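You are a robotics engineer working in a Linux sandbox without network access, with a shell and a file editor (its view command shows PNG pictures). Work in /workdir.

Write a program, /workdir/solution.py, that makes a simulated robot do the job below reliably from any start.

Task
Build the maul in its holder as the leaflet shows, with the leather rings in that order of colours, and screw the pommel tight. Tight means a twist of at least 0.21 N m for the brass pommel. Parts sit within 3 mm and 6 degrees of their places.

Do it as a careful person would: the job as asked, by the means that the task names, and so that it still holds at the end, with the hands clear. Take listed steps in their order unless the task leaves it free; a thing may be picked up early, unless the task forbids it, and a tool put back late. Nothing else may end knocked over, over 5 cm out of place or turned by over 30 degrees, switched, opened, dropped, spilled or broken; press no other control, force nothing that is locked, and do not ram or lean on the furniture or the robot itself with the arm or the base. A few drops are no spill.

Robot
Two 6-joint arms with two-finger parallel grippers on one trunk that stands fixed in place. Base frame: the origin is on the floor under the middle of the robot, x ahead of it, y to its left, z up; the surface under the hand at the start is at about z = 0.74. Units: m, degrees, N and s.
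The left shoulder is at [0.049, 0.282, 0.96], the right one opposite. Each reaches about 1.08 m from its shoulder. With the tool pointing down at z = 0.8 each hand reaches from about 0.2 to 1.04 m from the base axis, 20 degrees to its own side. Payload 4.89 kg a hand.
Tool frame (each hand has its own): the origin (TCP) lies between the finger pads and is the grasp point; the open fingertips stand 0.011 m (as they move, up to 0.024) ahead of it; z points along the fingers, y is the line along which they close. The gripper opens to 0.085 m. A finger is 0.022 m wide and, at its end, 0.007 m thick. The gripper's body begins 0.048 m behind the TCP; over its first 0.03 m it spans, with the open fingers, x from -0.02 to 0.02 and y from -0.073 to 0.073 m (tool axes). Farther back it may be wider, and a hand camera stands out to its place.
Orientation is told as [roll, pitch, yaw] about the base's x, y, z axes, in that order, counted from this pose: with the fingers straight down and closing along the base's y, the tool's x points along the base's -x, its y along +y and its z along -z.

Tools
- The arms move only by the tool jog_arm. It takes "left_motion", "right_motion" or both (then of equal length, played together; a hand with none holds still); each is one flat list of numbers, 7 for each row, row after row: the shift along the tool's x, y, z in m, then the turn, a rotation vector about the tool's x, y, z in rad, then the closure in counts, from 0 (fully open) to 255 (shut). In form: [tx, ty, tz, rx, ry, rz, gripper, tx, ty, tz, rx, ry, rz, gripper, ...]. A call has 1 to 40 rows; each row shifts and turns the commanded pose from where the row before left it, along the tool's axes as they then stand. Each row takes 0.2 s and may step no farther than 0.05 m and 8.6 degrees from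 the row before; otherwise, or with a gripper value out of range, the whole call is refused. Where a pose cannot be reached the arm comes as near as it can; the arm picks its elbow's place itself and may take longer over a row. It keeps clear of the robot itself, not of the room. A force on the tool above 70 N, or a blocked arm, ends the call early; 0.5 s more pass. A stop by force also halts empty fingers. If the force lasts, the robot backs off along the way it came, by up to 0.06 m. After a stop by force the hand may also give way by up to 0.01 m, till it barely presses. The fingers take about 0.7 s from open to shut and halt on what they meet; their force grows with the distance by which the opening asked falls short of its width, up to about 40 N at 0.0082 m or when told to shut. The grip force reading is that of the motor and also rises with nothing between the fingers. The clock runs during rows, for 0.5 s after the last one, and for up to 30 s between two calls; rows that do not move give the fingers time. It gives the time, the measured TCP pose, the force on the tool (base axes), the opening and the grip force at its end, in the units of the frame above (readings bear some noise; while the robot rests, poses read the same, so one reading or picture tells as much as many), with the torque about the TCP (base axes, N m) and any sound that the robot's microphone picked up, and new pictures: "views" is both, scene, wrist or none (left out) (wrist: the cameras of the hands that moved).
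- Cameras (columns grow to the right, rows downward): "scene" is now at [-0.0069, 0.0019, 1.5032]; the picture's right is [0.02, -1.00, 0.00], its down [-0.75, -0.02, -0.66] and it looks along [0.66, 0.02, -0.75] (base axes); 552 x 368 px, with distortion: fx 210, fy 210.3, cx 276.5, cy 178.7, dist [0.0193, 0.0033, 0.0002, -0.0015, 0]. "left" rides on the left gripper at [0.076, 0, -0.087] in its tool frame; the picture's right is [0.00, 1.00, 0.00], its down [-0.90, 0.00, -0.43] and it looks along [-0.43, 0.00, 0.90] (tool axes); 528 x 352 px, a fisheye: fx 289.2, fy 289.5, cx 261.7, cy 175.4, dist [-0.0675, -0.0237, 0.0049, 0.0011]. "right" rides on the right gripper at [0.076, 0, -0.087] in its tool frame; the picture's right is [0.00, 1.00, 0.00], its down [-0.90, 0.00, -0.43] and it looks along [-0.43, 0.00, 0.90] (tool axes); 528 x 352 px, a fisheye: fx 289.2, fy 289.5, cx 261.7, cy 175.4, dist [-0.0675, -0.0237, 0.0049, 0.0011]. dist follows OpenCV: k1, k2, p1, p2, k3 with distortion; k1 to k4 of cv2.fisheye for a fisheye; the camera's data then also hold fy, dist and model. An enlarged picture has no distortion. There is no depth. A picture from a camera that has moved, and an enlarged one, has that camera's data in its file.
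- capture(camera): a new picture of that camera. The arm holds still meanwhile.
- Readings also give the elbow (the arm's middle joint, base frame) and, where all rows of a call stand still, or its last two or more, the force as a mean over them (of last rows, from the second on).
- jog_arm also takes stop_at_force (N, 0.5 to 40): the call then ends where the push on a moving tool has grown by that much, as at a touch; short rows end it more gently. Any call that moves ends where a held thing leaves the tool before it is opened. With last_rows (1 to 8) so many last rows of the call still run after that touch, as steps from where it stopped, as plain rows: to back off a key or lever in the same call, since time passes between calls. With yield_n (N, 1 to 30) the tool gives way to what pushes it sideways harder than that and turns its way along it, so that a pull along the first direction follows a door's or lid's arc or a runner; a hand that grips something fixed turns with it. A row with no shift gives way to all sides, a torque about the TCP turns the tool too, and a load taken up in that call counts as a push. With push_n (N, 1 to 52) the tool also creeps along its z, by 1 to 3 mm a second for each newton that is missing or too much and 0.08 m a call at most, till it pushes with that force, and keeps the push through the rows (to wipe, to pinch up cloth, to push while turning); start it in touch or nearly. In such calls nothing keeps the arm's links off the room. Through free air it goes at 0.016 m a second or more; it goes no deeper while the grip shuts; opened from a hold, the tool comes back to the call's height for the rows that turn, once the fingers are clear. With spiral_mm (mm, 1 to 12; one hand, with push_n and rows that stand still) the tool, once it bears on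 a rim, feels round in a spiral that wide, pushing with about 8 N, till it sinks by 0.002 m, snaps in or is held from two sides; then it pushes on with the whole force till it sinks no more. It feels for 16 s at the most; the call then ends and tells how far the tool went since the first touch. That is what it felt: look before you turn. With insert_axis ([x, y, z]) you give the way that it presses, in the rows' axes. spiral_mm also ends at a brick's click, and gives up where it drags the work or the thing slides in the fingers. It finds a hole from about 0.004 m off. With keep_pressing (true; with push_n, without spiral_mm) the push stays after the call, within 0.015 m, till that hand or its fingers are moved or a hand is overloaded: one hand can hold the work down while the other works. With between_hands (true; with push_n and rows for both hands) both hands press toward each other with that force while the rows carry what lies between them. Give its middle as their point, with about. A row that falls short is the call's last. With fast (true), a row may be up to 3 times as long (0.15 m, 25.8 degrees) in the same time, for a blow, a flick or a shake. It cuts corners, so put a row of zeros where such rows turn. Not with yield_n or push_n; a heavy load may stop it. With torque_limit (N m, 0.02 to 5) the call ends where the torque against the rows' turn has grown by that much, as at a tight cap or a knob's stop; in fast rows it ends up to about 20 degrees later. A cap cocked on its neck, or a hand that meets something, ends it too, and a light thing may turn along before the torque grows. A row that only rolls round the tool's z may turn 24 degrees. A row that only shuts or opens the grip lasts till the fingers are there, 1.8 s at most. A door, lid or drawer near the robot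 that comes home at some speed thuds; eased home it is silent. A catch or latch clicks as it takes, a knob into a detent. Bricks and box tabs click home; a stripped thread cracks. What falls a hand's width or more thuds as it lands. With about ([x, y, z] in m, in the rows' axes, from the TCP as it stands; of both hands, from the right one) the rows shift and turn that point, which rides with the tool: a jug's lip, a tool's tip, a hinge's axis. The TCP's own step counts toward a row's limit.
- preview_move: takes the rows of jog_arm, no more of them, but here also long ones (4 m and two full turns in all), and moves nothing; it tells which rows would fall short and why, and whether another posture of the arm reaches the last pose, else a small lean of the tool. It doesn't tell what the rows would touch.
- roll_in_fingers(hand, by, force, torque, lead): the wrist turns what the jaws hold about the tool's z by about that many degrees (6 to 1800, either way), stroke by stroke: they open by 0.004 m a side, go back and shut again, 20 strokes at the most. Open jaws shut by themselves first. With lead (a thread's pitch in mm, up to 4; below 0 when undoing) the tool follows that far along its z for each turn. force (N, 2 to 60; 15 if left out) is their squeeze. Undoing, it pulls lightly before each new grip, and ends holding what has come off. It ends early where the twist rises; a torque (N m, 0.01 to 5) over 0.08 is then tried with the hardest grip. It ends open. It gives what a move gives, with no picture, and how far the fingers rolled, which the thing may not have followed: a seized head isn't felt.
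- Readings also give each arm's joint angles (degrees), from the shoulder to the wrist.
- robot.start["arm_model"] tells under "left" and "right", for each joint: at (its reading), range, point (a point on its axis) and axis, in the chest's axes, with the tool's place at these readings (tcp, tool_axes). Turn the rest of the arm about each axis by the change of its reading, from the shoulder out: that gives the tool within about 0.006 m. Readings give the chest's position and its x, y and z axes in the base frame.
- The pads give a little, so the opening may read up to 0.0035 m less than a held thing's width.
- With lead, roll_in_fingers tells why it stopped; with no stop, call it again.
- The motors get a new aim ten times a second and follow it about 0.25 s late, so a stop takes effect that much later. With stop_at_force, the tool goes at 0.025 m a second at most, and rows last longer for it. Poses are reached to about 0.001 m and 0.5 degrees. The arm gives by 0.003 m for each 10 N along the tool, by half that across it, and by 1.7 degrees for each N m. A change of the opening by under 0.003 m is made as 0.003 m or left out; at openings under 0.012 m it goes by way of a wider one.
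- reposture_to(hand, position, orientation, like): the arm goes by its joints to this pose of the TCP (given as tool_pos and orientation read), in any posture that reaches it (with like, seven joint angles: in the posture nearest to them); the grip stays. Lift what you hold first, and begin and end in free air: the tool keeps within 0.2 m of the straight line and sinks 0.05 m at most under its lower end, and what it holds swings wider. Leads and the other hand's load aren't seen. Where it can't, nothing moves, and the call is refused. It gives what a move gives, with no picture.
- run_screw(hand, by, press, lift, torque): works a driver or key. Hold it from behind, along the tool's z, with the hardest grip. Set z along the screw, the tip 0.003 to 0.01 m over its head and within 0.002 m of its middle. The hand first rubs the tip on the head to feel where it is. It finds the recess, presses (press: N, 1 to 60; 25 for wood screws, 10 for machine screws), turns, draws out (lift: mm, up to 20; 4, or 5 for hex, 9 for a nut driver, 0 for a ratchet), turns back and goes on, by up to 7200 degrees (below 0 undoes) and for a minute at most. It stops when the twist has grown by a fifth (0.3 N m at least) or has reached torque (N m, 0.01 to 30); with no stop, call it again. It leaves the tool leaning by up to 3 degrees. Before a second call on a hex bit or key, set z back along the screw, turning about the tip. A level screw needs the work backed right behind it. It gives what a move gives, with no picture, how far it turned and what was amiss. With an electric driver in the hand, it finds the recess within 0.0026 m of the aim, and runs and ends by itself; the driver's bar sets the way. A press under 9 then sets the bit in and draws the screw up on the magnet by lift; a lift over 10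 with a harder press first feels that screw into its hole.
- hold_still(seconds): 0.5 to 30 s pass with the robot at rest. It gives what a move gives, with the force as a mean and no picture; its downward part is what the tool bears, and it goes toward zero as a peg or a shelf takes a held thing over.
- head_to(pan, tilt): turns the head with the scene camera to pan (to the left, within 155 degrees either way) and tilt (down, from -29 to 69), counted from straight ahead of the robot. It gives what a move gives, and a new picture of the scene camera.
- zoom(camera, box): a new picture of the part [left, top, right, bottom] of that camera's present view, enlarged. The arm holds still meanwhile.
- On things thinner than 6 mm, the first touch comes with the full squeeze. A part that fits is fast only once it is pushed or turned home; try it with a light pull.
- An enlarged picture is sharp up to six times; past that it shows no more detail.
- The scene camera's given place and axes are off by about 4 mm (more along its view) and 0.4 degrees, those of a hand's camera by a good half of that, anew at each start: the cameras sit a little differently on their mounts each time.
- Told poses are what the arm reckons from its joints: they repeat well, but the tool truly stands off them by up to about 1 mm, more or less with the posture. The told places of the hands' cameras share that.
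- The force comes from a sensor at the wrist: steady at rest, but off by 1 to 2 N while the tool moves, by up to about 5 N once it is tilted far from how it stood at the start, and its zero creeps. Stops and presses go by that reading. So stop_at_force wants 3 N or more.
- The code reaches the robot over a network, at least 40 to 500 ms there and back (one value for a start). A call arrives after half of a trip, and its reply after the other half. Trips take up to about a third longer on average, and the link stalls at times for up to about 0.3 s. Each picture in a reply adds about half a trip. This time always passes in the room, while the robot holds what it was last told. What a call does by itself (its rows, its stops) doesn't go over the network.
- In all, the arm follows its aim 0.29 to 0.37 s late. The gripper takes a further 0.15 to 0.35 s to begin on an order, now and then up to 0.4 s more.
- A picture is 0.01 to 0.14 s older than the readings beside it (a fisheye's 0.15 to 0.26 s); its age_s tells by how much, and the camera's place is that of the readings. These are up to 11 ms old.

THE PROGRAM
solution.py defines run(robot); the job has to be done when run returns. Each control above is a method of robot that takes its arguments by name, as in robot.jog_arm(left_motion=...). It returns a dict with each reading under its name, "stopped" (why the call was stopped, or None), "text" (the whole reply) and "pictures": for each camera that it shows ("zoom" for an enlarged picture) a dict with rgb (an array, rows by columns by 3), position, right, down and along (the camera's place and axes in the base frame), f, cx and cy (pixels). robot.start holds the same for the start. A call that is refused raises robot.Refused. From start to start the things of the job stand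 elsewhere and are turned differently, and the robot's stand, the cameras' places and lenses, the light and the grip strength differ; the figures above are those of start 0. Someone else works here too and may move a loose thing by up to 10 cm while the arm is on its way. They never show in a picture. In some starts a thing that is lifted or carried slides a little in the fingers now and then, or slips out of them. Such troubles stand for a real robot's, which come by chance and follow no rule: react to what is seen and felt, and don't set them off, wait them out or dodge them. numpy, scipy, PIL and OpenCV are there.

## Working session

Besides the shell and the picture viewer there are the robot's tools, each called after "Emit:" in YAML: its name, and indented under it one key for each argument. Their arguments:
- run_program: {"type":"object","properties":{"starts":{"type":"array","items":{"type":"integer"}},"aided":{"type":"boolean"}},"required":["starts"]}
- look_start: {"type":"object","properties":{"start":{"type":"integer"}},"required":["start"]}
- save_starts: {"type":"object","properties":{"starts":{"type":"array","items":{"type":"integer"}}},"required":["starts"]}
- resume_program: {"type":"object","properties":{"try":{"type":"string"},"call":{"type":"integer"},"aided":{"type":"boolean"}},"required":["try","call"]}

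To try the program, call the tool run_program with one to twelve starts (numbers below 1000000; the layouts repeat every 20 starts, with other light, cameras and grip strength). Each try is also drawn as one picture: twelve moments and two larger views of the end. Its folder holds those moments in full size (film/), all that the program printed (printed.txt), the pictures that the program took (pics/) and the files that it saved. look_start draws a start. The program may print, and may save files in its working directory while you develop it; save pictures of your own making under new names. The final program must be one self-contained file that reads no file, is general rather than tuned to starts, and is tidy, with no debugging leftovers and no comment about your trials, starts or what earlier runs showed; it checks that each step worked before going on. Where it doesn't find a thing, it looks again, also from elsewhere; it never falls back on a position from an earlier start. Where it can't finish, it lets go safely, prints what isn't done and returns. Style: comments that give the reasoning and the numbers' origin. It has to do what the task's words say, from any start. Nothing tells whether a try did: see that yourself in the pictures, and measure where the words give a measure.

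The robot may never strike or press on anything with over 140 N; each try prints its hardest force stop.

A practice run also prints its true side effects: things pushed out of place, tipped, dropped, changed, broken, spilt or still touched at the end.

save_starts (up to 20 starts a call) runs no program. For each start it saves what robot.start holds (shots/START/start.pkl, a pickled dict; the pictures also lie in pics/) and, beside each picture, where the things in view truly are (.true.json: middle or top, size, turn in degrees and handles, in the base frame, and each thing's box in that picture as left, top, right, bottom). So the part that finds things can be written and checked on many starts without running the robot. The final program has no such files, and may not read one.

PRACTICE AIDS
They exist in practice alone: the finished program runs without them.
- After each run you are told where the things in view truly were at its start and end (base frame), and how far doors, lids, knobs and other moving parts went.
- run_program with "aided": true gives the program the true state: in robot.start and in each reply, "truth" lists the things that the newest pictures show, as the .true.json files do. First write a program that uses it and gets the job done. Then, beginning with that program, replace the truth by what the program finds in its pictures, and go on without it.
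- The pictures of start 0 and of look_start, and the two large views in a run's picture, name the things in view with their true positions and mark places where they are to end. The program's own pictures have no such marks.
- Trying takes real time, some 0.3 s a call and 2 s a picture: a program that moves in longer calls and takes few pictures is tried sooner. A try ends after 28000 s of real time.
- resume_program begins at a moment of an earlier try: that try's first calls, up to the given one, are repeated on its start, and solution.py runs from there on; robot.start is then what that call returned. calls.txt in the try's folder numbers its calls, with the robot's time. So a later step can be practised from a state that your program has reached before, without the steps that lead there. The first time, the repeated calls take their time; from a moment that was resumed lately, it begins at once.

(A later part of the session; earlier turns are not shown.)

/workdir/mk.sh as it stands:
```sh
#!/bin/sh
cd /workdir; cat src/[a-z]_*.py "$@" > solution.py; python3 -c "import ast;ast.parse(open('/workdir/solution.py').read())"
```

```bash
cd /workdir; cat src/g_job.py
```

```text
# ---- The job ----------------------------------------------------------------------------------------
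AREA = (0.27, 0.96, -0.48, 0.48)      # the part of the bench that the hands can reach down to
ABOVE_TIP = 0.036                     # from here a hand's own camera sees the rod's tip past its load
POMMEL_DROP = 0.004                   # the pommel's thread begins this far up its bore
TIGHT = 0.21                          # N m, as the task asks; the wrist's sensor is good to about 0.02
WRIST_END = 165.0                     # the last joint's stops are at 175 degrees


class Job:
    def __init__(self, robot):
        self.link = Link(robot)
        self.arms = [Arm(self.link, "left"), Arm(self.link, "right")]
        self.bench = Bench()
        self.head_camera, self.first_view = None, None
        self.drift = np.zeros(3)      # what the head camera's places are off by
        self.tried = []               # the grips tried in this step
        self.taken_from = None        # the pose in which the load can be put back; None once it must stay
        self.over_seat = False        # whether the part of this step has been over its seat

    @property
    def step(self):
        return len(self.bench.built)

    @property
    def tip(self):
        return self.bench.holder.place + Z * ROD_LENGTH

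    def other(self, arm):
        return self.arms[arm is self.arms[0]]

    # -- Moving about
    def park(self, arm):
        goal = park_pose(arm)
        if not arm.is_at(goal):
            route = self.bench.room is not None and self.bench.route(arm, goal, self.other(arm), arm.opening)
            # Without a map: straight up is always free, and 1.04 m is above the rod and the leaflets.
            arm.follow(route or [raised(arm.pose, max(0.0, 1.04 - arm.position[2])), goal])

    def travel(self, arm, goal, opening=None):
        width, other = opening or arm.opening, self.other(arm)
        route = self.bench.route(arm, goal, other, width)
        if route is None and other.load is None:
            self.park(other)
            route = self.bench.route(arm, goal, other, width)
        if route is None:
            raise Trouble(f"the {arm.name} arm has no free way")
        arm.follow(route, opening)

    def hover(self, arm, pose, height, opening=None):
        """Go to a height above a pose, with the other arm out of the way of coming down to it."""
        joints, other = arm.solve(pose, arm.joints), self.other(arm)
        if joints is None or other.distance(arm.spheres(joints, 0.085)) < 0.01:
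            self.park(other)
        self.travel(arm, raised(pose, height), opening)

    def post(self, arm):
        """Where a hand stands to watch the rod from the side."""
        yaw = station_yaw(arm)
        return np.array([*(self.tip + Z * 0.03 - heading(yaw) * 0.12), yaw, LEAN])

    def watch(self, arm):
        if not arm.is_at(self.post(arm)) or arm.opening < 0.06:
            self.travel(arm, self.post(arm), 0.075)

    # -- Finding things
    def head_view(self, points):
        view = self.link.zoom("scene", self.head_camera, points, 92)        # 552 / 6: sharp up to six times
        view.position = view.position + self.drift
        return view

    def scan(self, kinds):
        """Sightings by the head camera, in two enlarged halves of the bench."""
        seen = []
        for ys in ((AREA[2], 0.02), (-0.02, AREA[3])):
            view = self.head_view(block(AREA[:2], (ys[0] - 0.04, ys[1] + 0.04), (TABLE, TABLE + 0.07)))
            seen += sightings(view, kinds, (*AREA[:2], *ys))
        return seen

    def search(self, kinds):
        """Sightings by the hands' cameras from above, one quarter of the bench after another."""
        for x, arm in itertools.product((0.72, 0.46), self.arms):
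            arm.follow([np.array([x - 0.04, 0.2 * arm.side, 1.1, 0, 0])], 0.085)
            area = (x - 0.2, x + 0.2, *sorted((-0.03 * arm.side, 0.42 * arm.side)))
            view = arm.look(block(area[:2], area[2:], [TABLE]))
            self.park(arm)
            yield sightings(view, kinds, area)

    def find_holder(self):
        """Find the socket and measure it from close by. That also tells how far off the head camera is."""
        self.head_camera = View(self.link.call("head_to", pan=0, tilt=50)["pictures"]["scene"])
        from_head = self.scan({"holder"})
        for seen in itertools.chain([from_head], self.search({"holder"})):
            for guess, arm in itertools.product(best_sightings(seen, ["holder"] * 2), self.arms):
                arm.follow([np.array([*(guess.place + Z * 0.29), station_yaw(arm), 0])], 0.075)     # above all else
                holder = fitted(arm.look(guess.place + circle(SOCKET_WIDTH + 0.06, 0.005)), guess, 0.028)
                self.park(arm)
                if holder.support > SURE:
                    self.bench.holder, self.drift = holder, (holder.place - guess.place) * (seen is from_head)
                    return
        raise Trouble("the holder was not found")

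    def survey(self):
        """Find the loose parts, and map whatever else stands on the bench."""
        bench, wanted = self.bench, ORDER[self.step:]
        fixed = [bench.holder, *bench.built]
        for arm in self.arms:
            self.park(arm)
        wide = self.head_view(np.vstack([block((0.28, 0.95), (-0.62, 0.62), [TABLE]), [0.95, 0, TABLE + 0.3]]))
        seen = []
        for more in itertools.chain([self.scan(set(wanted))], self.search(set(wanted))):
            seen += [part for part in more if span(part.place, bench.holder.place) > SOCKET_WIDTH / 2]
            # What lies in the midst of other things is likely a drawing, or belongs to another kit.
            crowded = clutter(wide, seen + fixed)
            rated = [replace(part, support=part.support - 0.3 * sample(crowded, wide.project(part.place)))
                     for part in seen]
            bench.loose = best_sightings(rated, wanted)
            sure = [part for part in bench.loose if part.support > SURE]
            if len(sure) == len(wanted):
                break
        if self.first_view and wanted[0] not in [part.kind for part in sure]:
            # The next part is not standing anywhere, so it has fallen over: look where the bench has changed.
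            guess = Part(wanted[0], np.zeros(3), np.eye(3))
            bench.loose += [replace(guess.resting(spot), support=SURE - 0.04 * (1 + rank))
                            for rank, spot in enumerate(novelties(wide, self.first_view, sure + fixed, AREA))]
        self.first_view = self.first_view or wide
        bench.room = room_map(wide, clutter(wide, bench.loose + fixed))

    # -- Taking a part and putting it down
    def measure(self, arm, part, anyhow):
        """A loose part as the hand over it sees it; None if it is not there. `anyhow`: it may lie in any way."""
        kind, guessed = part.kind, part.support <= SURE
        width, height = SIZE[kind][0], part.cylinders()[0][2]
        size = 2 * ROD_LENGTH if kind == "rod" and (guessed or not part.upright) else width + 0.03 + 0.02 * guessed
        view = arm.look(part.middle + lathe((size, -height / 2), (size, height / 2)))
        reach = 0.02 if guessed else 0.012
        seen = fitted(view, part, reach, arm.fingers())
        # A part that stands as expected has a support of 0.85 or more; the pale head has 0.6.
        if anyhow and (guessed or seen.support < (0.55 if kind == "head" else 0.85)):
            best = max((fitted(view, way, reach, arm.fingers()) for way in ways_to_lie(part)),
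                       key=lambda way: way.support)
            seen = best if best.support > seen.support + 0.08 else seen
        colour = np.median(sample(view.colours(), view.project(seen.place + top_face(kind) @ seen.axes.T)), axis=0)
        if seen.support > 0.5 and (kind not in RINGS or max(RINGS, key=lambda ring: likeness(colour, ring)) == kind):
            return replace(seen, support=1.0)
        return None

    def choose_grip(self, kind):
        depth = self.tip[2] - self.bench.seat(self.step)[2]
        if kind == "pommel":
            tilts = [(0.0, 0.0)]                       # it is turned by the last joint
        elif kind == "rod":
            tilts = [(0.0, 0.01), (18.0, 0.0)]         # tilted any more, the camera loses sight of its foot
        else:                                          # upright, a low part would have to slide the last of the way
            tilts = [(LEAN, 0.09 if kind == "head" else 0.012 if depth > 0.064 else -0.005), (0.0, 0.0)]
        for arm, part, pose in self.bench.grips(self.arms, kind, tilts, self.tried)[:20]:
            if self.bench.route(arm, raised(pose, HOVER), None, spread(kind)):
                self.tried.append(pose)
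                return arm, part, pose
        raise Trouble(f"no {NAME[kind]} was found within reach")

    def reach_round(self, arm, part, pose):
        """Bring the open fingers down round a part; gives it as it is seen there, or None after going up again."""
        goal = grip_pose(part, *pose[3:])[:3]
        stopped = arm.feel([(goal + Z * (HOVER - 0.015), 0.02), (goal + Z * 0.004, 0.04), (goal, 0.002)], 6.0)
        if arm.position[2] - goal[2] < 0.003:
            if stopped:                                # it was the table
                arm.follow([raised(arm.pose, 0.003)])
            seen = self.measure(arm, part, anyhow=False)        # someone may have moved it meanwhile
            if seen and span(seen.place, part.place) < 0.003:
                return seen
        arm.follow([raised(arm.pose, goal[2] + HOVER - arm.position[2])])
        return None

    def take(self, kind):
        """Grip a part of this kind, however it lies, and lift it; gives the arm that holds it."""
        loose = self.bench.loose
        for _ in range(10):
            arm, part, pose = self.choose_grip(kind)
            self.hover(arm, pose, HOVER, spread(kind))
            seen = self.measure(arm, part, anyhow=True)
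            loose.remove(part)
            if seen is None and part.support > SURE:
                raise Trouble(f"the {NAME[kind]} is no longer where it was seen")
            if seen is None:
                continue
            loose[:] = [other for other in loose if other.support > SURE or other.kind != kind]
            as_planned = seen.axes[:, 2] @ part.axes[:, 2] > 0.995 and span(seen.place, part.place) < 0.012
            between = as_planned and self.reach_round(arm, seen, pose)
            if between:
                arm.jog([], grip_width(kind) - 0.009)           # 8.2 mm short of the width gives the full force
                arm.note_load(between)
                self.taken_from = arm.pose
                if not arm.holds():
                    raise Trouble(f"the grip missed the {NAME[kind]}")
                arm.follow([raised(arm.pose, LIFT)])
                return arm
            loose.append(seen)
        raise Trouble(f"no hand got round the {NAME[kind]}")

    def let_go(self, arm, then=()):
        """Open the fingers and draw them straight up, until they are above what they held and the rod in it."""
        top = np.vstack(arm.carried.solids())[:, 2].max()
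        if span(arm.position, self.tip) < 0.05:
            top = max(top, self.tip[2])
        opening, arm.load = min(max(arm.opening + 0.004, spread(arm.load.kind)), 0.085), None
        arm.follow([raised(arm.pose, max(0.02, top + 0.045 - arm.position[2])), *then], opening)

    def set_down(self, arm, pose):
        """Lower the load until it is felt to rest on the table, and let go of it."""
        self.hover(arm, pose, LIFT)
        arm.feel([(pose[:3] - Z * 0.008, 0.0015)], 4.0)         # slowly all the way: it may have slid in the fingers
        part = arm.carried
        if part.kind not in ONE_WAY_UP and part.axes[2, 2] < -0.9 or part.upright:
            part = replace(part, axes=turn(Z, yaw_of(part.axes[:, 0])))
        self.bench.loose.append(part.resting(arm.carried.middle))
        self.let_go(arm)

    def fetch(self, kind):
        """Take a part upright. One that has fallen over is first stood up again, a quarter turn at a time."""
        for _ in range(5):
            arm = self.take(kind)
            if arm.carried.upright:
                return arm
            # Where there was no room for a tilted grip, this only takes the part to a place that has it.
            poses = self.bench.free_poses(arm, QUARTER * (arm.pose[4] < -QUARTER / 2))
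            self.set_down(arm, next((pose for pose in poses[:20] if self.bench.route(
                arm, raised(pose, LIFT), None, arm.opening)), self.taken_from))
        raise Trouble(f"the {NAME[kind]} could not be stood up")

    # -- The rod
    def set_rod(self, arm):
        holder = self.bench.holder
        # A hexagon fits every 60 degrees: take the turn that is nearest to the hand's usual one.
        twist = yaw_of((holder.axes @ arm.carried.axes.T)[:, 0]) + arm.pose[3]
        yaw = station_yaw(arm) + (twist - station_yaw(arm) + 30) % 60 - 30
        above = holder.place + Z * (SOCKET_DEPTH + 0.008)
        self.travel(arm, arm.pose_for(above + Z * 0.015, yaw))
        self.over_seat = True
        for _ in range(8):
            view = arm.look(holder.place + lathe((SOCKET_WIDTH + 0.012, 0), (SOCKET_WIDTH, 0.04)))
            rod = arm.carried
            foot = locate(view, SHAPE["rod"], rod.place, rod.axes,
                          [(view.across(rod.place), 0.006), (Z, 0.04), (heading(yaw), 0.012)], [(Z, 6)], arm.fingers())
            if not arm.holds() or foot.support < 0.55:
                raise Trouble("the rod's foot is not to be seen under the hand")
            # The shaft runs from the foot through the grip, which shows whether it has swung in the fingers.
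            along = unit(rod.place + rod.axes[:, 2] * (ROD_LENGTH - 0.045) - foot.place)
            rod = Part("rod", foot.place, turn(np.cross(foot.axes[:, 2], along), np.degrees(1)) @ foot.axes)
            arm.note_load(rod)
            if rod.place[2] < above[2] - 0.004:        # it has slid down in the fingers
                arm.follow([raised(arm.pose, above[2] - rod.place[2])])
                continue
            socket = locate(view, Shape(SHAPE["holder"].body), holder.place, holder.axes,
                            [(X, 0.004), (Y, 0.004)], hidden=rod.solids(0.002) + arm.fingers())
            if socket.support < 0.55:
                raise Trouble("the socket is not to be seen round the rod's foot")
            # The socket's 0.4 mm a side lets the foot turn by 2 degrees, and takes up a lean of one.
            miss = (yaw_of((holder.axes @ rod.axes.T)[:, 0]) + 30) % 60 - 30
            if span(rod.place, socket.place) > 0.003 or abs(miss) > 0.6 or np.hypot(*along[:2]) > np.radians(1):
                arm.follow([arm.pose_for(socket.place * [1, 1, 0] + above * Z, arm.pose[3] + miss)])
                continue
            floor = arm.position + socket.place - rod.place
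            arm.feel([(floor + Z * (SOCKET_DEPTH + 0.003), 0.01), (floor - Z * 0.003, 0.0012)], 4.0)
            if arm.position[2] - floor[2] < SOCKET_DEPTH / 2:
                return self.let_go(arm)
            arm.follow([raised(arm.pose, 0.01)])
        raise Trouble("the rod's foot would not go into the socket")

    # -- Parts on the rod
    def compare(self, arm):
        """Where the rod's tip is, counted from the middle of the load's underside.

        Each hand's camera tells the offset across its line of sight; the other hand's also
        tells the height, and whether the load has tipped between the pads.
        """
        kind, other = arm.load.kind, self.other(arm)
        fingers = arm.fingers() + other.fingers()
        bare = min(0.025, self.tip[2] - self.bench.seat(self.step)[2] - 0.002)
        directions, offsets, heights = [], [], []
        for camera in (other, arm):
            part = arm.carried
            view = camera.look(np.vstack([*part.solids(0.008), self.tip + circle(0.02, -bare - 0.003)]))
            across = view.across(self.tip)
            depth = np.cross(across, Z)
            reach = 0.01 if camera is other else 0.005
            held = locate(view, SHAPE[kind], part.place, part.axes, [(across, reach), (Z, reach), (depth, 0.002)],
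                          [(depth, 12)] if camera is other else (), fingers)
            part = Part(kind, held.place - depth * ((held.place - part.place) @ depth), held.axes)
            # The tip's height is searched over less than half a pitch, or a crest of the thread may pass for it.
            end = locate(view, rod_end(bare), self.tip, np.eye(3), [(across, 0.007), (Z, 0.0006), (depth, 0.001)],
                         hidden=fingers + part.solids())
            if not arm.holds() or held.support < 0.45 or end.support < 0.45:
                raise Trouble(f"the {NAME[kind]} and the rod's tip were not both seen by the {camera.name} camera")
            arm.note_load(part)
            directions.append(across[:2])
            offsets.append((end.place - held.place) @ across)
            heights.append(end.place[2] - held.place[2])
        return np.array([*np.linalg.solve(directions, offsets), heights[0]])

    def line_up(self, arm):
        """Hold the load upright over the rod; gives the hand's place at which the two would meet."""
        for _ in range(4):
            offset = self.compare(arm)
            upright = arm.pose_for(arm.carried.place + offset + Z * ABOVE_TIP, station_yaw(arm))
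            if np.hypot(*offset[:2]) < 0.005 and abs(upright[4] - arm.pose[4]) < 2.0:
                return arm.position + offset
            arm.follow([upright])
        raise Trouble(f"the {NAME[arm.load.kind]} could not be lined up with the rod")

    def thread(self, arm):
        """Lead the load down the rod as far as the hand can go; tells whether it was felt to meet its seat."""
        kind = arm.load.kind
        self.travel(arm, arm.pose_for(self.tip + Z * ABOVE_TIP, station_yaw(arm)))
        self.over_seat = True
        self.watch(self.other(arm))
        depth = POMMEL_DROP if kind == "pommel" else self.tip[2] - self.bench.seat(self.step)[2]
        for _ in range(4):
            meet = self.line_up(arm)
            deepest = min(depth + 0.003, arm.free_length())
            legs = [(meet + Z * 0.012, 0.02), (meet + Z * 0.003, 0.02), (meet - Z * 0.005, 0.0012),
                    (meet - Z * max(0.005, deepest - 0.006), 0.04), (meet - Z * deepest, 0.0012)]
            stopped = arm.feel(legs)
            if stopped and arm.holds() and 0.006 < meet[2] - arm.position[2] < deepest - 0.008:     # it only rubbed
                stopped = arm.feel([(np.array([*arm.position[:2], meet[2] - deepest]), 0.003)], 12.0)
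            if not arm.holds():
                raise Trouble(f"the {NAME[kind]} slipped from the fingers")
            sunk = meet[2] - arm.position[2]
            if sunk > min(0.55 * depth, 0.006):
                return bool(stopped) and abs(sunk - depth) < 0.0025
            arm.follow([raised(arm.pose, sunk + ABOVE_TIP)])
        raise Trouble(f"the {NAME[kind]} would not go on the rod")

    def find_on_rod(self, arm, step, reach):
        """How far above its seat the hand's camera finds the part of a step; None if it does not find it."""
        kind, place = ORDER[step], self.bench.seat(step) + Z * (reach - 0.004)
        shape, hidden = SHAPE[kind], self.arms[0].fingers() + self.arms[1].fingers()
        if kind == "rod":
            shape, place = rod_end(0.03), place + Z * ROD_LENGTH
        elif kind != "pommel":
            hidden.append(place + lathe((0.013, SIZE[kind][1]), (0.013, self.tip[2] - place[2])))
        view = arm.look(place + np.vstack([shape.body * [1.4, 1.4, 1] + Z * z for z in (-reach, reach)]))
        across = view.across(place)
        fit = locate(view, shape, place, np.eye(3), [(across, 0.004), (Z, reach), (np.cross(across, Z), 0.001)],
                     hidden=hidden)
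        return fit.place[2] - place[2] + reach - 0.004 if fit.support > 0.5 else None

    def is_on_rod(self, first, reach=0.004):
        """Whether the part of this step is seen at its seat, by one hand or else by the other."""
        for arm in (first, self.other(first)):
            self.watch(arm)
            if self.find_on_rod(arm, self.step, reach) is not None:
                return True
        return False

    # -- The pommel
    def pommel_gap(self, arm):
        """The gap between the pommel and its seat, as the watching hand sees it; good to about 1 mm."""
        gap = self.find_on_rod(arm, self.step, 0.009)
        if gap is None:
            raise Trouble("the pommel is not to be seen on the rod")
        return gap

    def retake_pommel(self, arm):
        """Grip the pommel again where it stands on the rod."""
        self.watch(self.other(arm))
        pommel = Part("pommel", self.bench.seat(self.step) + Z * self.pommel_gap(self.other(arm)), np.eye(3))
        pose = grip_pose(pommel, station_yaw(arm), 0.0)
        self.travel(arm, raised(pose, LIFT), spread("pommel"))
        if arm.feel([(pose[:3], 0.004)]):
            raise Trouble("the fingers met something beside the pommel")
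        arm.jog([], grip_width("pommel") - 0.006)
        arm.note_load(pommel)
        self.taken_from = None

    def run_down(self, arm):
        """Screw the pommel down to the top ring, in strokes over the wrist's whole range and with a light grip."""
        width, watcher = grip_width("pommel"), self.other(arm)
        gap = self.pommel_gap(watcher)
        if gap > self.tip[2] - self.bench.seat(self.step)[2] - POMMEL_DROP / 3:
            raise Trouble("the pommel has not dropped onto the thread")
        self.taken_from = None        # from now on, lifting the pommel would lift the whole maul
        for _ in range(3):
            left = (gap + 0.002) / (PITCH / 1000) * 360
            while left > 0:
                if arm.wrist > WRIST_END - 60:
                    arm.roll(-WRIST_END - arm.wrist, opening=width + 0.008)
                    arm.jog([], width - 0.006)
                stroke = min(left, WRIST_END - arm.wrist)
                left = 0 if arm.roll(stroke, PITCH, torque_limit=0.1) else left - stroke
            gap, before = self.pommel_gap(watcher), gap
            if gap < 0.0015:
                return
            if gap > before - 0.0005:
                break
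        raise Trouble("the pommel did not follow the thread")

    def tighten(self, arm):
        """Turn on bit by bit with the hardest grip, to a good third more than is asked; gives the twist felt."""
        width, most = grip_width("pommel"), 0.0
        for _ in range(4):
            arm.roll(-45 - arm.wrist, opening=width + 0.008)
            idle = arm.twist
            arm.jog([], width - 0.01)
            while arm.wrist < 45 and most < 1.4 * TIGHT:
                arm.roll(4.0, PITCH)
                most = max(most, arm.twist - idle)
            if most > TIGHT + 0.04:   # a weak grip may slip before the full margin
                return most
        raise Trouble("the pommel did not come tight")

    # -- All steps
    def add(self, kind, again):
        """Fit the part of this step. On a new try it may turn out to be on the rod already."""
        on_rod = again and self.over_seat and self.is_on_rod(self.arms[0], 0.009 if kind == "pommel" else 0.004)
        if on_rod and kind != "pommel":
            return
        if on_rod:
            arm = self.arms[0]
            self.retake_pommel(arm)
        else:
            if again:
                self.survey()
            self.over_seat = False
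            arm = self.fetch(kind)
        felt_home = False
        if kind == "rod":
            self.set_rod(arm)
        elif kind == "pommel":
            if not on_rod:
                self.thread(arm)
            self.run_down(arm)
            print(f"The pommel took a twist of {self.tighten(arm):.2f} N m.")
            self.let_go(arm)
        else:
            felt_home = self.thread(arm)
            self.let_go(arm, [self.post(arm)])
        if not felt_home and not self.is_on_rod(self.other(arm)):
            raise Trouble(f"the {NAME[kind]} is not at its seat")

    def clear_hands(self):
        """After a trouble: put back what is still held, or let go of it where it has to stay."""
        for arm in self.arms:
            if arm.holds() and self.taken_from is not None:
                if self.bench.built and span(arm.position, self.tip) < 0.05:       # off the rod first, feeling its way
                    rise = self.tip[2] + ABOVE_TIP - arm.carried.place[2]
                    if rise > 0.005 and arm.feel([(arm.position + Z * rise, 0.004)], 4.0):
                        self.let_go(arm)
                        continue
                self.set_down(arm, self.taken_from)
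            elif arm.load:
                self.let_go(arm)

    def build(self):
        for arm in self.arms:
            self.park(arm)
            arm.calibrate()
        self.find_holder()
        self.survey()
        for kind in ORDER:
            self.tried, self.over_seat = [], False
            for attempt in range(8):
                try:
                    self.clear_hands()
                    self.add(kind, again=attempt > 0)
                    break
                except Trouble as trouble:
                    print(f"Step {self.step + 1}, {NAME[kind]}: {trouble}.")
            else:
                raise Trouble(f"the {NAME[kind]} could not be fitted")
            self.bench.built.append(Part(kind, self.bench.seat(self.step), np.eye(3)))


def run(robot):
    job = Job(robot)
    try:
        job.build()
        print("The maul is built and its pommel is tight.")
    except Trouble as trouble:
        print(f"Not finished: {trouble}. Still to do: {', '.join(NAME[kind] for kind in ORDER[job.step:])}.")
    try:
        job.clear_hands()
        for arm in job.arms:
            job.park(arm)
    except Trouble as trouble:
        print(f"The hands could not be taken clear: {trouble}.")
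```

```bash
cd /workdir; ./mk.sh dev/dbg.py
```

```text
(no output)
```

Emit:
run_program:
  starts: [2,7]

```text
start 2: the program ran to its end; ended at 720 s after 267 calls; force stops 0; side effects: none; picture: runs/017_start2/film.png
truly, at the start (base frame, m): core rod middle [0.719, 0.164, 0.84], turned 60.0 degrees; maul head middle [0.459, 0.054, 0.771], turned -146.0 degrees; brass ferrule middle [0.364, -0.186, 0.746], turned 61.0 degrees; leather ring middle [0.604, 0.19, 0.745], turned 5.0 degrees; leather ring middle [0.429, 0.179, 0.745], turned -170.0 degrees; leather ring middle [0.637, -0.043, 0.745], turned 136.0 degrees; leather ring middle [0.72, 0.043, 0.745], turned -124.0 degrees; leather ring middle [0.449, -0.133, 0.745], turned 155.0 degrees; leather ring middle [0.561, 0.295, 0.745], turned -96.0 degrees; leather ring middle [0.564, -0.078, 0.745], turned 22.0 degrees; leather ring middle [0.55, -0.138, 0.745], turned -119.0 degrees; leather ring middle [0.557, -0.016, 0.745], turned 77.0 degrees; brass pommel middle [0.552, 0.198, 0.752], turned -86.0 degrees; pony jaw middle [0.508, -0.339, 0.831], turned -90.0 degrees; pony jaw middle [0.43, -0.339, 0.831], turned -90.0 degrees; silver concho middle [0.655, 0.382, 0.762], turned 90.0 degrees
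truly, at the end (base frame, m): core rod middle [0.6, 0.08, 0.852], turned 30.0 degrees; maul head middle [0.601, 0.08, 0.796], turned -131.0 degrees; brass ferrule middle [0.601, 0.08, 0.833], turned 120.0 degrees; leather ring middle [0.604, 0.19, 0.745], turned 5.0 degrees; leather ring middle [0.6, 0.08, 0.855], turned 101.0 degrees; leather ring middle [0.637, -0.043, 0.745], turned 136.0 degrees; leather ring middle [0.72, 0.043, 0.745], turned -124.0 degrees; leather ring middle [0.449, -0.133, 0.745], turned 155.0 degrees; leather ring middle [0.561, 0.295, 0.745], turned -96.0 degrees; leather ring middle [0.564, -0.078, 0.745], turned 22.0 degrees; leather ring middle [0.6, 0.08, 0.866], turned 58.0 degrees; leather ring middle [0.6, 0.08, 0.844], turned 56.0 degrees; brass pommel middle [0.552, 0.198, 0.752], turned -86.0 degrees; pony jaw middle [0.508, -0.339, 0.831], turned -90.0 degrees; pony jaw middle [0.43, -0.339, 0.831], turned -90.0 degrees; stitching pony leaflet middle [0.699, -0.595, 0.873], turned -90.0 degrees
Step 2, head: the head is no longer where it was seen.
Step 4, black ring: the black ring is no longer where it was seen.
Step 4, black ring: the black ring is no longer where it was seen.
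Step 5, brown ring: the brown ring is no longer where it was seen.
Step 5, brown ring: the brown ring is no longer where it was seen.
Step 5, brown ring: the brown ring is no longer where it was seen.
Step 5, brown ring: the brown ring is no longer where it was seen.
Step 5, brown ring: the brown ring is no longer where it was seen.
Step 6, brown ring: the brown ring is no longer where it was seen.
Step 6, brown ring: the brown ring is no longer where it was seen.
Step 6, brown ring: the brown ring is no longer where it was seen.
Step 6, brown ring: the brown ring is no longer where it was seen.
Step 6, brown ring: the brown ring is no longer where it was seen.
Step 6, brown ring: the brown ring is no longer where it was seen.
Step 6, brown ring: the brown ring is no longer where it was seen.
Step 7, red ring: the red ring is no longer where it was seen.
Step 7, red ring: the red ring is no longer where it was seen.
Step 7, red ring: the red ring is no longer where it was seen.
Step 7, red ring: the red ring is no longer where it was seen.
Step 7, red ring: the red ring is no longer where it was seen.
Step 7, red ring: the red ring is no longer where it was seen.
Step 7, red ring: the red ring is no longer where it was seen.
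Step 7, red ring: the red ring is no longer where it was seen.
Not finished: the red ring could not be fitted. Still to do: red ring, blue ring, red ring, brown ring, brown ring, black ring, pommel.

start 7: the program ran to its end; ended at 753 s after 272 calls; force stops 0; side effects: none; picture: runs/017_start7/film.png
truly, at the start (base frame, m): core rod middle [0.685, -0.199, 0.84], turned 62.0 degrees; maul head middle [0.678, 0.096, 0.771], turned -78.0 degrees; brass ferrule middle [0.753, -0.098, 0.746], turned 3.0 degrees; leather ring middle [0.489, -0.312, 0.745], turned 61.0 degrees; leather ring middle [0.765, 0.055, 0.745], turned 89.0 degrees; leather ring middle [0.424, -0.135, 0.745], turned -69.0 degrees; leather ring middle [0.571, 0.029, 0.745], turned 178.0 degrees; leather ring middle [0.563, -0.366, 0.745], turned -159.0 degrees; leather ring middle [0.579, -0.174, 0.745], turned -97.0 degrees; leather ring middle [0.531, -0.106, 0.745], turned 69.0 degrees; leather ring middle [0.741, -0.265, 0.745], turned 144.0 degrees; leather ring middle [0.59, 0.103, 0.745], turned -149.0 degrees; brass pommel middle [0.502, -0.181, 0.752], turned 113.0 degrees; pony jaw middle [0.558, -0.489, 0.831], turned -90.0 degrees; pony jaw middle [0.48, -0.489, 0.831], turned -90.0 degrees; silver concho middle [0.705, 0.232, 0.762], turned 90.0 degrees
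truly, at the end (base frame, m): core rod middle [0.65, -0.07, 0.852], turned 88.0 degrees; maul head middle [0.65, -0.07, 0.796], turned -36.0 degrees; brass ferrule middle [0.65, -0.07, 0.833], turned 28.0 degrees; leather ring middle [0.65, -0.07, 0.844], turned 102.0 degrees; leather ring middle [0.65, -0.07, 0.91], turned 84.0 degrees; leather ring middle [0.65, -0.07, 0.855], turned -72.0 degrees; leather ring middle [0.65, -0.07, 0.877], turned 174.0 degrees; leather ring middle [0.65, -0.07, 0.888], turned -149.0 degrees; leather ring middle [0.65, -0.07, 0.899], turned -103.0 degrees; leather ring middle [0.65, -0.07, 0.866], turned 82.0 degrees; leather ring middle [0.65, -0.07, 0.921], turned -132.0 degrees; leather ring middle [0.65, -0.07, 0.932], turned -156.0 degrees; brass pommel middle [0.65, -0.07, 0.95], turned 27.0 degrees; pony jaw middle [0.558, -0.489, 0.831], turned -90.0 degrees; pony jaw middle [0.48, -0.489, 0.831], turned -90.0 degrees; spacer block middle [0.402, -0.495, 0.793], turned -90.0 degrees
Step 2, head: the left arm fell short: stopped in row 3 (left hand): the held thing left the tool; the commanded pose is now the measured one.
Step 13, pommel: the right arm fell short: stopped in row 10 (right hand): the held thing left the tool; the commanded pose is now the measured one.
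The pommel took a twist of 0.30 N m.
The maul is built and its pommel is tight.
```

```bash
cd /workdir; ls runs/017_start2 | head -30; grep -n -B6 "no longer" runs/017_start2/log.txt | cut -c1-220 | head -120
```

```text
calls.txt
film
film.png
fit001_pads.jpg
fit002_pads.jpg
fit003_pads.jpg
fit004_pads.jpg
fit005_pads.jpg
fit006_pads.jpg
fit007_pads.jpg
fit008_pads.jpg
fit009_pads.jpg
fit010_pads.jpg
fit011_pads.jpg
fit012_pads.jpg
fit013_pads.jpg
fit014_pads.jpg
fit015_pads.jpg
fit016_holder.jpg
fit017_rod.jpg
fit018_other.jpg
fit019_rod.jpg
fit020_other.jpg
fit021_rod.jpg
fit022_other.jpg
fit023_other.jpg
fit024_head.jpg
fit025_head.jpg
fit026_head.jpg
fit027_head.jpg
117-   fit073 head sup 0.17 at [477.9  23.5 767. ] d [-2.77 -7.82  0.  ] rot [ 0.    0.   -9.85]
118-   fit074 head sup 0.15 at [477.03  30.75 779.  ] d [-3.64 -0.57  0.  ] rot [ 0.    0.   -7.87]
119-   fit075 head sup 0.09 at [488.64  36.42 767.  ] d [ 3.04 -1.32  0.  ] rot [ 0.    0.   -6.37]
120-   fit076 head sup 0.14 at [498.06  46.06 779.  ] d [12.46  8.32  0.  ] rot [0.   0.   2.63]
121-   fit077 head sup 0.14 at [497.26  37.85 767.  ] d [ 8.57 -7.37  0.  ] rot [0.   0.   7.38]
122-   fit078 head sup 0.17 at [496.73  51.84 779.  ] d [8.04 6.63 0.  ] rot [0.   0.   8.02]
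123:>> Step 2, head: the head is no longer where it was seen.
--
244-   fit167 black sup 0.20 at [564.67 -30.77 755.5 ] d [  5.56 -10.2    0.  ] rot [0.   0.   6.61]
245-   fit168 black sup 0.26 at [562.9 -32.1 767.5] d [  3.78 -11.53   0.  ] rot [0.   0.   8.65]
246-   fit169 black sup 0.23 at [564.45 -30.8  755.5 ] d [  4.46 -11.38   0.  ] rot [ 0.    0.   -9.11]
247-   fit170 black sup 0.23 at [547.67 -26.22 767.5 ] d [-12.31  -6.79   0.  ] rot [0.   0.   8.01]
248-   fit171 black sup 0.26 at [551.68 -16.75 755.5 ] d [-8.85  1.35  0.  ] rot [ 0.    0.   -8.26]
249-   fit172 black sup 0.23 at [548.61 -24.22 767.5 ] d [-11.92  -6.11   0.  ] rot [ 0.    0.   -6.16]
250:>> Step 4, black ring: the black ring is no longer where it was seen.
--
278-   fit194 black sup 0.24 at [564.82 -30.65 755.5 ] d [  5.69 -10.08   0.  ] rot [0.  0.  6.7]
279-   fit195 black sup 0.24 at [563.18 -32.19 767.5 ] d [  4.05 -11.62   0.  ] rot [0.   0.   8.32]
280-   fit196 black sup 0.24 at [564.76 -30.45 755.5 ] d [  4.76 -11.03   0.  ] rot [ 0.   -0.   -7.12]
281-   fit197 black sup 0.22 at [547.54 -27.1  767.5 ] d [-12.47  -7.67   0.  ] rot [0.   0.   8.04]
282-   fit198 black sup 0.29 at [551.41 -17.47 755.5 ] d [-9.14  0.63  0.  ] rot [ 0.    0.   -8.85]
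283-   fit199 black sup 0.20 at [548.49 -24.96 767.5 ] d [-12.06  -6.86   0.  ] rot [ 0.    0.   -6.45]
284:>> Step 4, black ring: the black ring is no longer where it was seen.
--
356-   fit254 brown sup 0.31 at [424.82 183.58 757.  ] d [-4.88  8.56  0.  ] rot [  0.     0.   -11.02]
357-   fit255 brown sup 0.33 at [424.85 184.13 769.  ] d [-4.85  9.11  0.  ] rot [ 0.    0.   -7.73]
358-   fit256 brown sup 0.31 at [423.84 182.42 757.  ] d [-6.74  6.26  0.  ] rot [ 0.    0.   -1.33]
359-   fit257 brown sup 0.32 at [423.28 182.38 769.  ] d [-7.29  6.22  0.  ] rot [ 0.    0.   -5.54]
360-   fit258 brown sup 0.25 at [423.97 182.34 757.  ] d [-7.16  4.86  0.  ] rot [  0.     0.   -14.83]
361-   fit259 brown sup 0.21 at [418.78 188.69 769.  ] d [-12.35  11.21   0.  ] rot [0.   0.   4.29]
362:>> Step 5, brown ring: the brown ring is no longer where it was seen.
--
391-   fit281 brown sup 0.34 at [426.31 184.93 757.  ] d [-3.38  9.89  0.  ] rot [  0.    0.  -13.2]
392-   fit282 brown sup 0.25 at [427.16 186.22 769.  ] d [-2.53 11.18  0.  ] rot [  0.     0.   -13.49]
393-   fit283 brown sup 0.29 at [430.22 188.1  757.  ] d [-0.35 11.92  0.  ] rot [  0.     0.   -10.85]
394-   fit284 brown sup 0.21 at [424.01 183.59 769.  ] d [-6.56  7.41  0.  ] rot [ 0.    0.   -9.97]
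395-   fit285 brown sup 0.23 at [425.43 187.9  757.  ] d [-5.69 10.4   0.  ] rot [ 0.    0.   -8.74]
396-   fit286 brown sup 0.17 at [421.12 189.26 769.  ] d [-10.    11.75   0.  ] rot [0.   0.   2.68]
397:>> Step 5, brown ring: the brown ring is no longer where it was seen.
--
425-   fit308 brown sup 0.29 at [422.43 180.92 757.  ] d [-7.22  5.91  0.  ] rot [ 0.    0.   15.29]
426-   fit309 brown sup 0.17 at [418.66 178.2  769.  ] d [-10.99   3.19   0.  ] rot [ 0.    0.   11.45]
427-   fit310 brown sup 0.26 at [423.24 181.81 757.  ] d [-7.28  5.66  0.  ] rot [0.   0.   7.55]
428-   fit311 brown sup 0.26 at [422.27 181.2  769.  ] d [-8.25  5.05  0.  ] rot [ 0.   -0.    5.96]
429-   fit312 brown sup 0.32 at [423.18 182.   757.  ] d [-7.89  4.52  0.  ] rot [ 0.    0.   -6.04]
430-   fit313 brown sup 0.32 at [421.86 179.43 769.  ] d [-9.21  1.95  0.  ] rot [0.   0.   9.62]
431:>> Step 5, brown ring: the brown ring is no longer where it was seen.
--
459-   fit335 brown sup 0.16 at [425.14 183.04 757.  ] d [-4.51  8.03  0.  ] rot [ 0.    0.   -4.68]
460-   fit336 brown sup 0.14 at [434.45 184.14 769.  ] d [4.79 9.13 0.  ] rot [ 0.    0.   -3.73]
461-   fit337 brown sup 0.22 at [425.93 187.65 757.  ] d [-4.6 11.5  0. ] rot [0.   0.   8.13]
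462-   fit338 brown sup 0.21 at [427.19 188.05 769.  ] d [-3.34 11.9   0.  ] rot [ 0.    0.   12.05]
463-   fit339 brown sup 0.20 at [425.97 187.79 757.  ] d [-5.11 10.31  0.  ] rot [ 0.   -0.   -6.68]
464-   fit340 brown sup 0.23 at [426.38 188.7  769.  ] d [-4.69 11.23  0.  ] rot [ 0.    0.   -7.64]
465:>> Step 5, brown ring: the brown ring is no longer where it was seen.
--
493-   fit362 brown sup 0.17 at [416.83 172.55 757.  ] d [-12.86  -2.47   0.  ] rot [0.   0.   9.78]
494-   fit363 brown sup 0.12 at [420.22 165.45 769.  ] d [-9.47 -9.57  0.  ] rot [0.   0.   1.57]
495-   fit364 brown sup 0.28 at [421.23 172.53 757.  ] d [-9.33 -3.62  0.  ] rot [ 0.    0.   10.96]
496-   fit365 brown sup 0.13 at [420.77 170.01 769.  ] d [-9.79 -6.15  0.  ] rot [ 0.   -0.    8.18]
497-   fit366 brown sup 0.25 at [422.67 178.19 757.  ] d [-8.45  0.71  0.  ] rot [ 0.    0.   14.82]
498-   fit367 brown sup 0.16 at [420.26 171.66 769.  ] d [-10.85  -5.82   0.  ] rot [0.   0.   5.37]
499:>> Step 5, brown ring: the brown ring is no longer where it was seen.
--
601-   fit449 brown sup 0.34 at [560.86 -73.36 757.  ] d [-6.53  8.66  0.  ] rot [ 0.    0.   -8.02]
602-   fit450 brown sup 0.30 at [558.44 -74.57 769.  ] d [-8.95  7.46  0.  ] rot [0.  0.  8.9]
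603-   fit451 brown sup 0.30 at [559.05 -75.21 757.  ] d [-9.21  5.68  0.  ] rot [ 0.    0.   -4.21]
604-   fit452 brown sup 0.24 at [558.87 -73.76 769.  ] d [-9.4   7.12  0.  ] rot [ 0.  -0.  -3.1]
605-   fit453 brown sup 0.35 at [559.57 -70.53 757.  ] d [-9.24  9.03  0.  ] rot [ 0.    0.   -9.31]
606-   fit454 brown sup 0.19 at [560.59 -72.37 769.  ] d [-8.22  7.19  0.  ] rot [  0.     0.   -10.26]
607:>> Step 6, brown ring: the brown ring is no longer where it was seen.
--
635-   fit476 brown sup 0.28 at [631.53 -40.95 757.  ] d [-8.21  6.62  0.  ] rot [ 0.    0.   16.97]
636-   fit477 brown sup 0.14 at [629.96 -43.79 769.  ] d [-9.77  3.78  0.  ] rot [0.   0.   9.98]
637-   fit478 brown sup 0.33 at [631.79 -40.22 757.  ] d [-8.82  6.22  0.  ] rot [0.   0.   6.97]
638-   fit479 brown sup 0.27 at [630.52 -41.08 769.  ] d [-10.09   5.36   0.  ] rot [0.   0.   3.99]
639-   fit480 brown sup 0.32 at [631.79 -40.2  757.  ] d [-9.37  4.9   0.  ] rot [ 0.    0.   -7.92]
640-   fit481 brown sup 0.25 at [630.56 -41.02 769.  ] d [-10.61   4.08   0.  ] rot [  0.     0.   -10.73]
641:>> Step 6, brown ring: the brown ring is no longer where it was seen.
--
700-   fit531 brown sup 0.15 at [632.09 -39.69 757.  ] d [-7.75  7.79  0.  ] rot [0.   0.   9.66]
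701-   fit532 brown sup 0.12 at [631.13 -49.13 769.  ] d [-8.71 -1.65  0.  ] rot [0.   0.   5.09]
702-   fit533 brown sup 0.20 at [629.17 -49.58 757.  ] d [-11.54  -3.24   0.  ] rot [ 0.   0.  10.9]
703-   fit534 brown sup 0.09 at [628.89 -54.34 769.  ] d [-11.82  -8.     0.  ] rot [0.   0.   8.92]
704-   fit535 brown sup 0.29 at [631.   -43.82 757.  ] d [-10.26   1.2    0.  ] rot [ 0.    0.   16.03]
705-   fit536 brown sup 0.15 at [629.19 -48.12 769.  ] d [-12.07  -3.11   0.  ] rot [ 0.    0.   10.54]
706:>> Step 6, brown ring: the brown ring is no longer where it was seen.
--
734-   fit558 brown sup 0.28 at [ 553.66 -130.57  757.  ] d [ 1.9  12.76  0.  ] rot [  0.     0.   -10.21]
735-   fit559 brown sup 0.21 at [ 546.42 -132.48  769.  ] d [-5.35 10.85  0.  ] rot [  0.     0.   -10.84]
736-   fit560 brown sup 0.18 at [ 546.56 -130.67  757.  ] d [-6.08 11.52  0.  ] rot [ 0.   -0.    4.14]
737-   fit561 brown sup 0.10 at [ 553.75 -131.75  769.  ] d [ 1.11 10.43  0.  ] rot [ 0.    0.   -3.31]
738-   fit562 brown sup 0.21 at [ 544.63 -130.36  757.  ] d [-8.55 10.5   0.  ] rot [0.   0.   8.96]
739-   fit563 brown sup 0.23 at [ 545.8  -129.25  769.  ] d [-7.38 11.61  0.  ] rot [ 0.    0.   12.45]
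740:>> Step 6, brown ring: the brown ring is no longer where it was seen.
--
768-   fit585 brown sup 0.15 at [554.9  -78.11 757.  ] d [-11.24   4.86   0.  ] rot [ 0.    0.   -7.73]
769-   fit586 brown sup 0.22 at [554.5 -80.7 769. ] d [-11.64   2.28   0.  ] rot [  0.     0.   -14.07]
770-   fit587 brown sup 0.14 at [558.52 -76.67 757.  ] d [-8.49  5.16  0.  ] rot [0.   0.   7.64]
771-   fit588 brown sup 0.18 at [554.9 -91.8 769. ] d [-12.12  -9.97   0.  ] rot [ 0.   0.  -5.5]
772-   fit589 brown sup 0.23 at [558.06 -86.74 757.  ] d [-9.51 -6.24  0.  ] rot [ 0.    0.   10.65]
773-   fit590 brown sup 0.16 at [559.41 -89.26 769.  ] d [-8.16 -8.76  0.  ] rot [ 0.    0.   11.66]
774:>> Step 6, brown ring: the brown ring is no longer where it was seen.
--
802-   fit612 brown sup 0.14 at [ 544.84 -134.67  757.  ] d [-6.92  8.74  0.  ] rot [ 0.    0.   10.18]
803-   fit613 brown sup 0.13 at [ 544.59 -145.24  769.  ] d [-7.17 -1.83  0.  ] rot [ 0.    0.   -0.17]
804-   fit614 brown sup 0.23 at [ 541.84 -144.61  757.  ] d [-10.79  -2.34   0.  ] rot [ 0.    0.   11.32]
805-   fit615 brown sup 0.11 at [ 542.64 -148.13  769.  ] d [-10.    -5.86   0.  ] rot [0.   0.   9.13]
806-   fit616 brown sup 0.30 at [ 543.76 -139.41  757.  ] d [-9.42  1.54  0.  ] rot [ 0.   0.  13.3]
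807-   fit617 brown sup 0.17 at [ 542.11 -145.03  769.  ] d [-11.07  -4.08   0.  ] rot [0.   0.   5.98]
808:>> Step 6, brown ring: the brown ring is no longer where it was seen.
--
836-   fit639 brown sup 0.15 at [627.77 -44.89 757.  ] d [-11.96   2.62   0.  ] rot [0.   0.   7.72]
837-   fit640 brown sup 0.23 at [628.36 -47.26 769.  ] d [-11.37   0.24   0.  ] rot [0.  0.  0.9]
838-   fit641 brown sup 0.15 at [628.57 -44.23 757.  ] d [-12.04   2.13   0.  ] rot [ 0.    0.   -8.27]
839-   fit642 brown sup 0.12 at [629.41 -48.55 769.  ] d [-11.19  -2.18   0.  ] rot [  0.     0.   -20.43]
840-   fit643 brown sup 0.21 at [629.54 -54.34 757.  ] d [-11.61  -9.3    0.  ] rot [0.   0.   9.11]
841-   fit644 brown sup 0.11 at [629.05 -54.85 769.  ] d [-12.1   -9.81   0.  ] rot [ 0.    0.   10.07]
842:>> Step 6, brown ring: the brown ring is no longer where it was seen.
--
```

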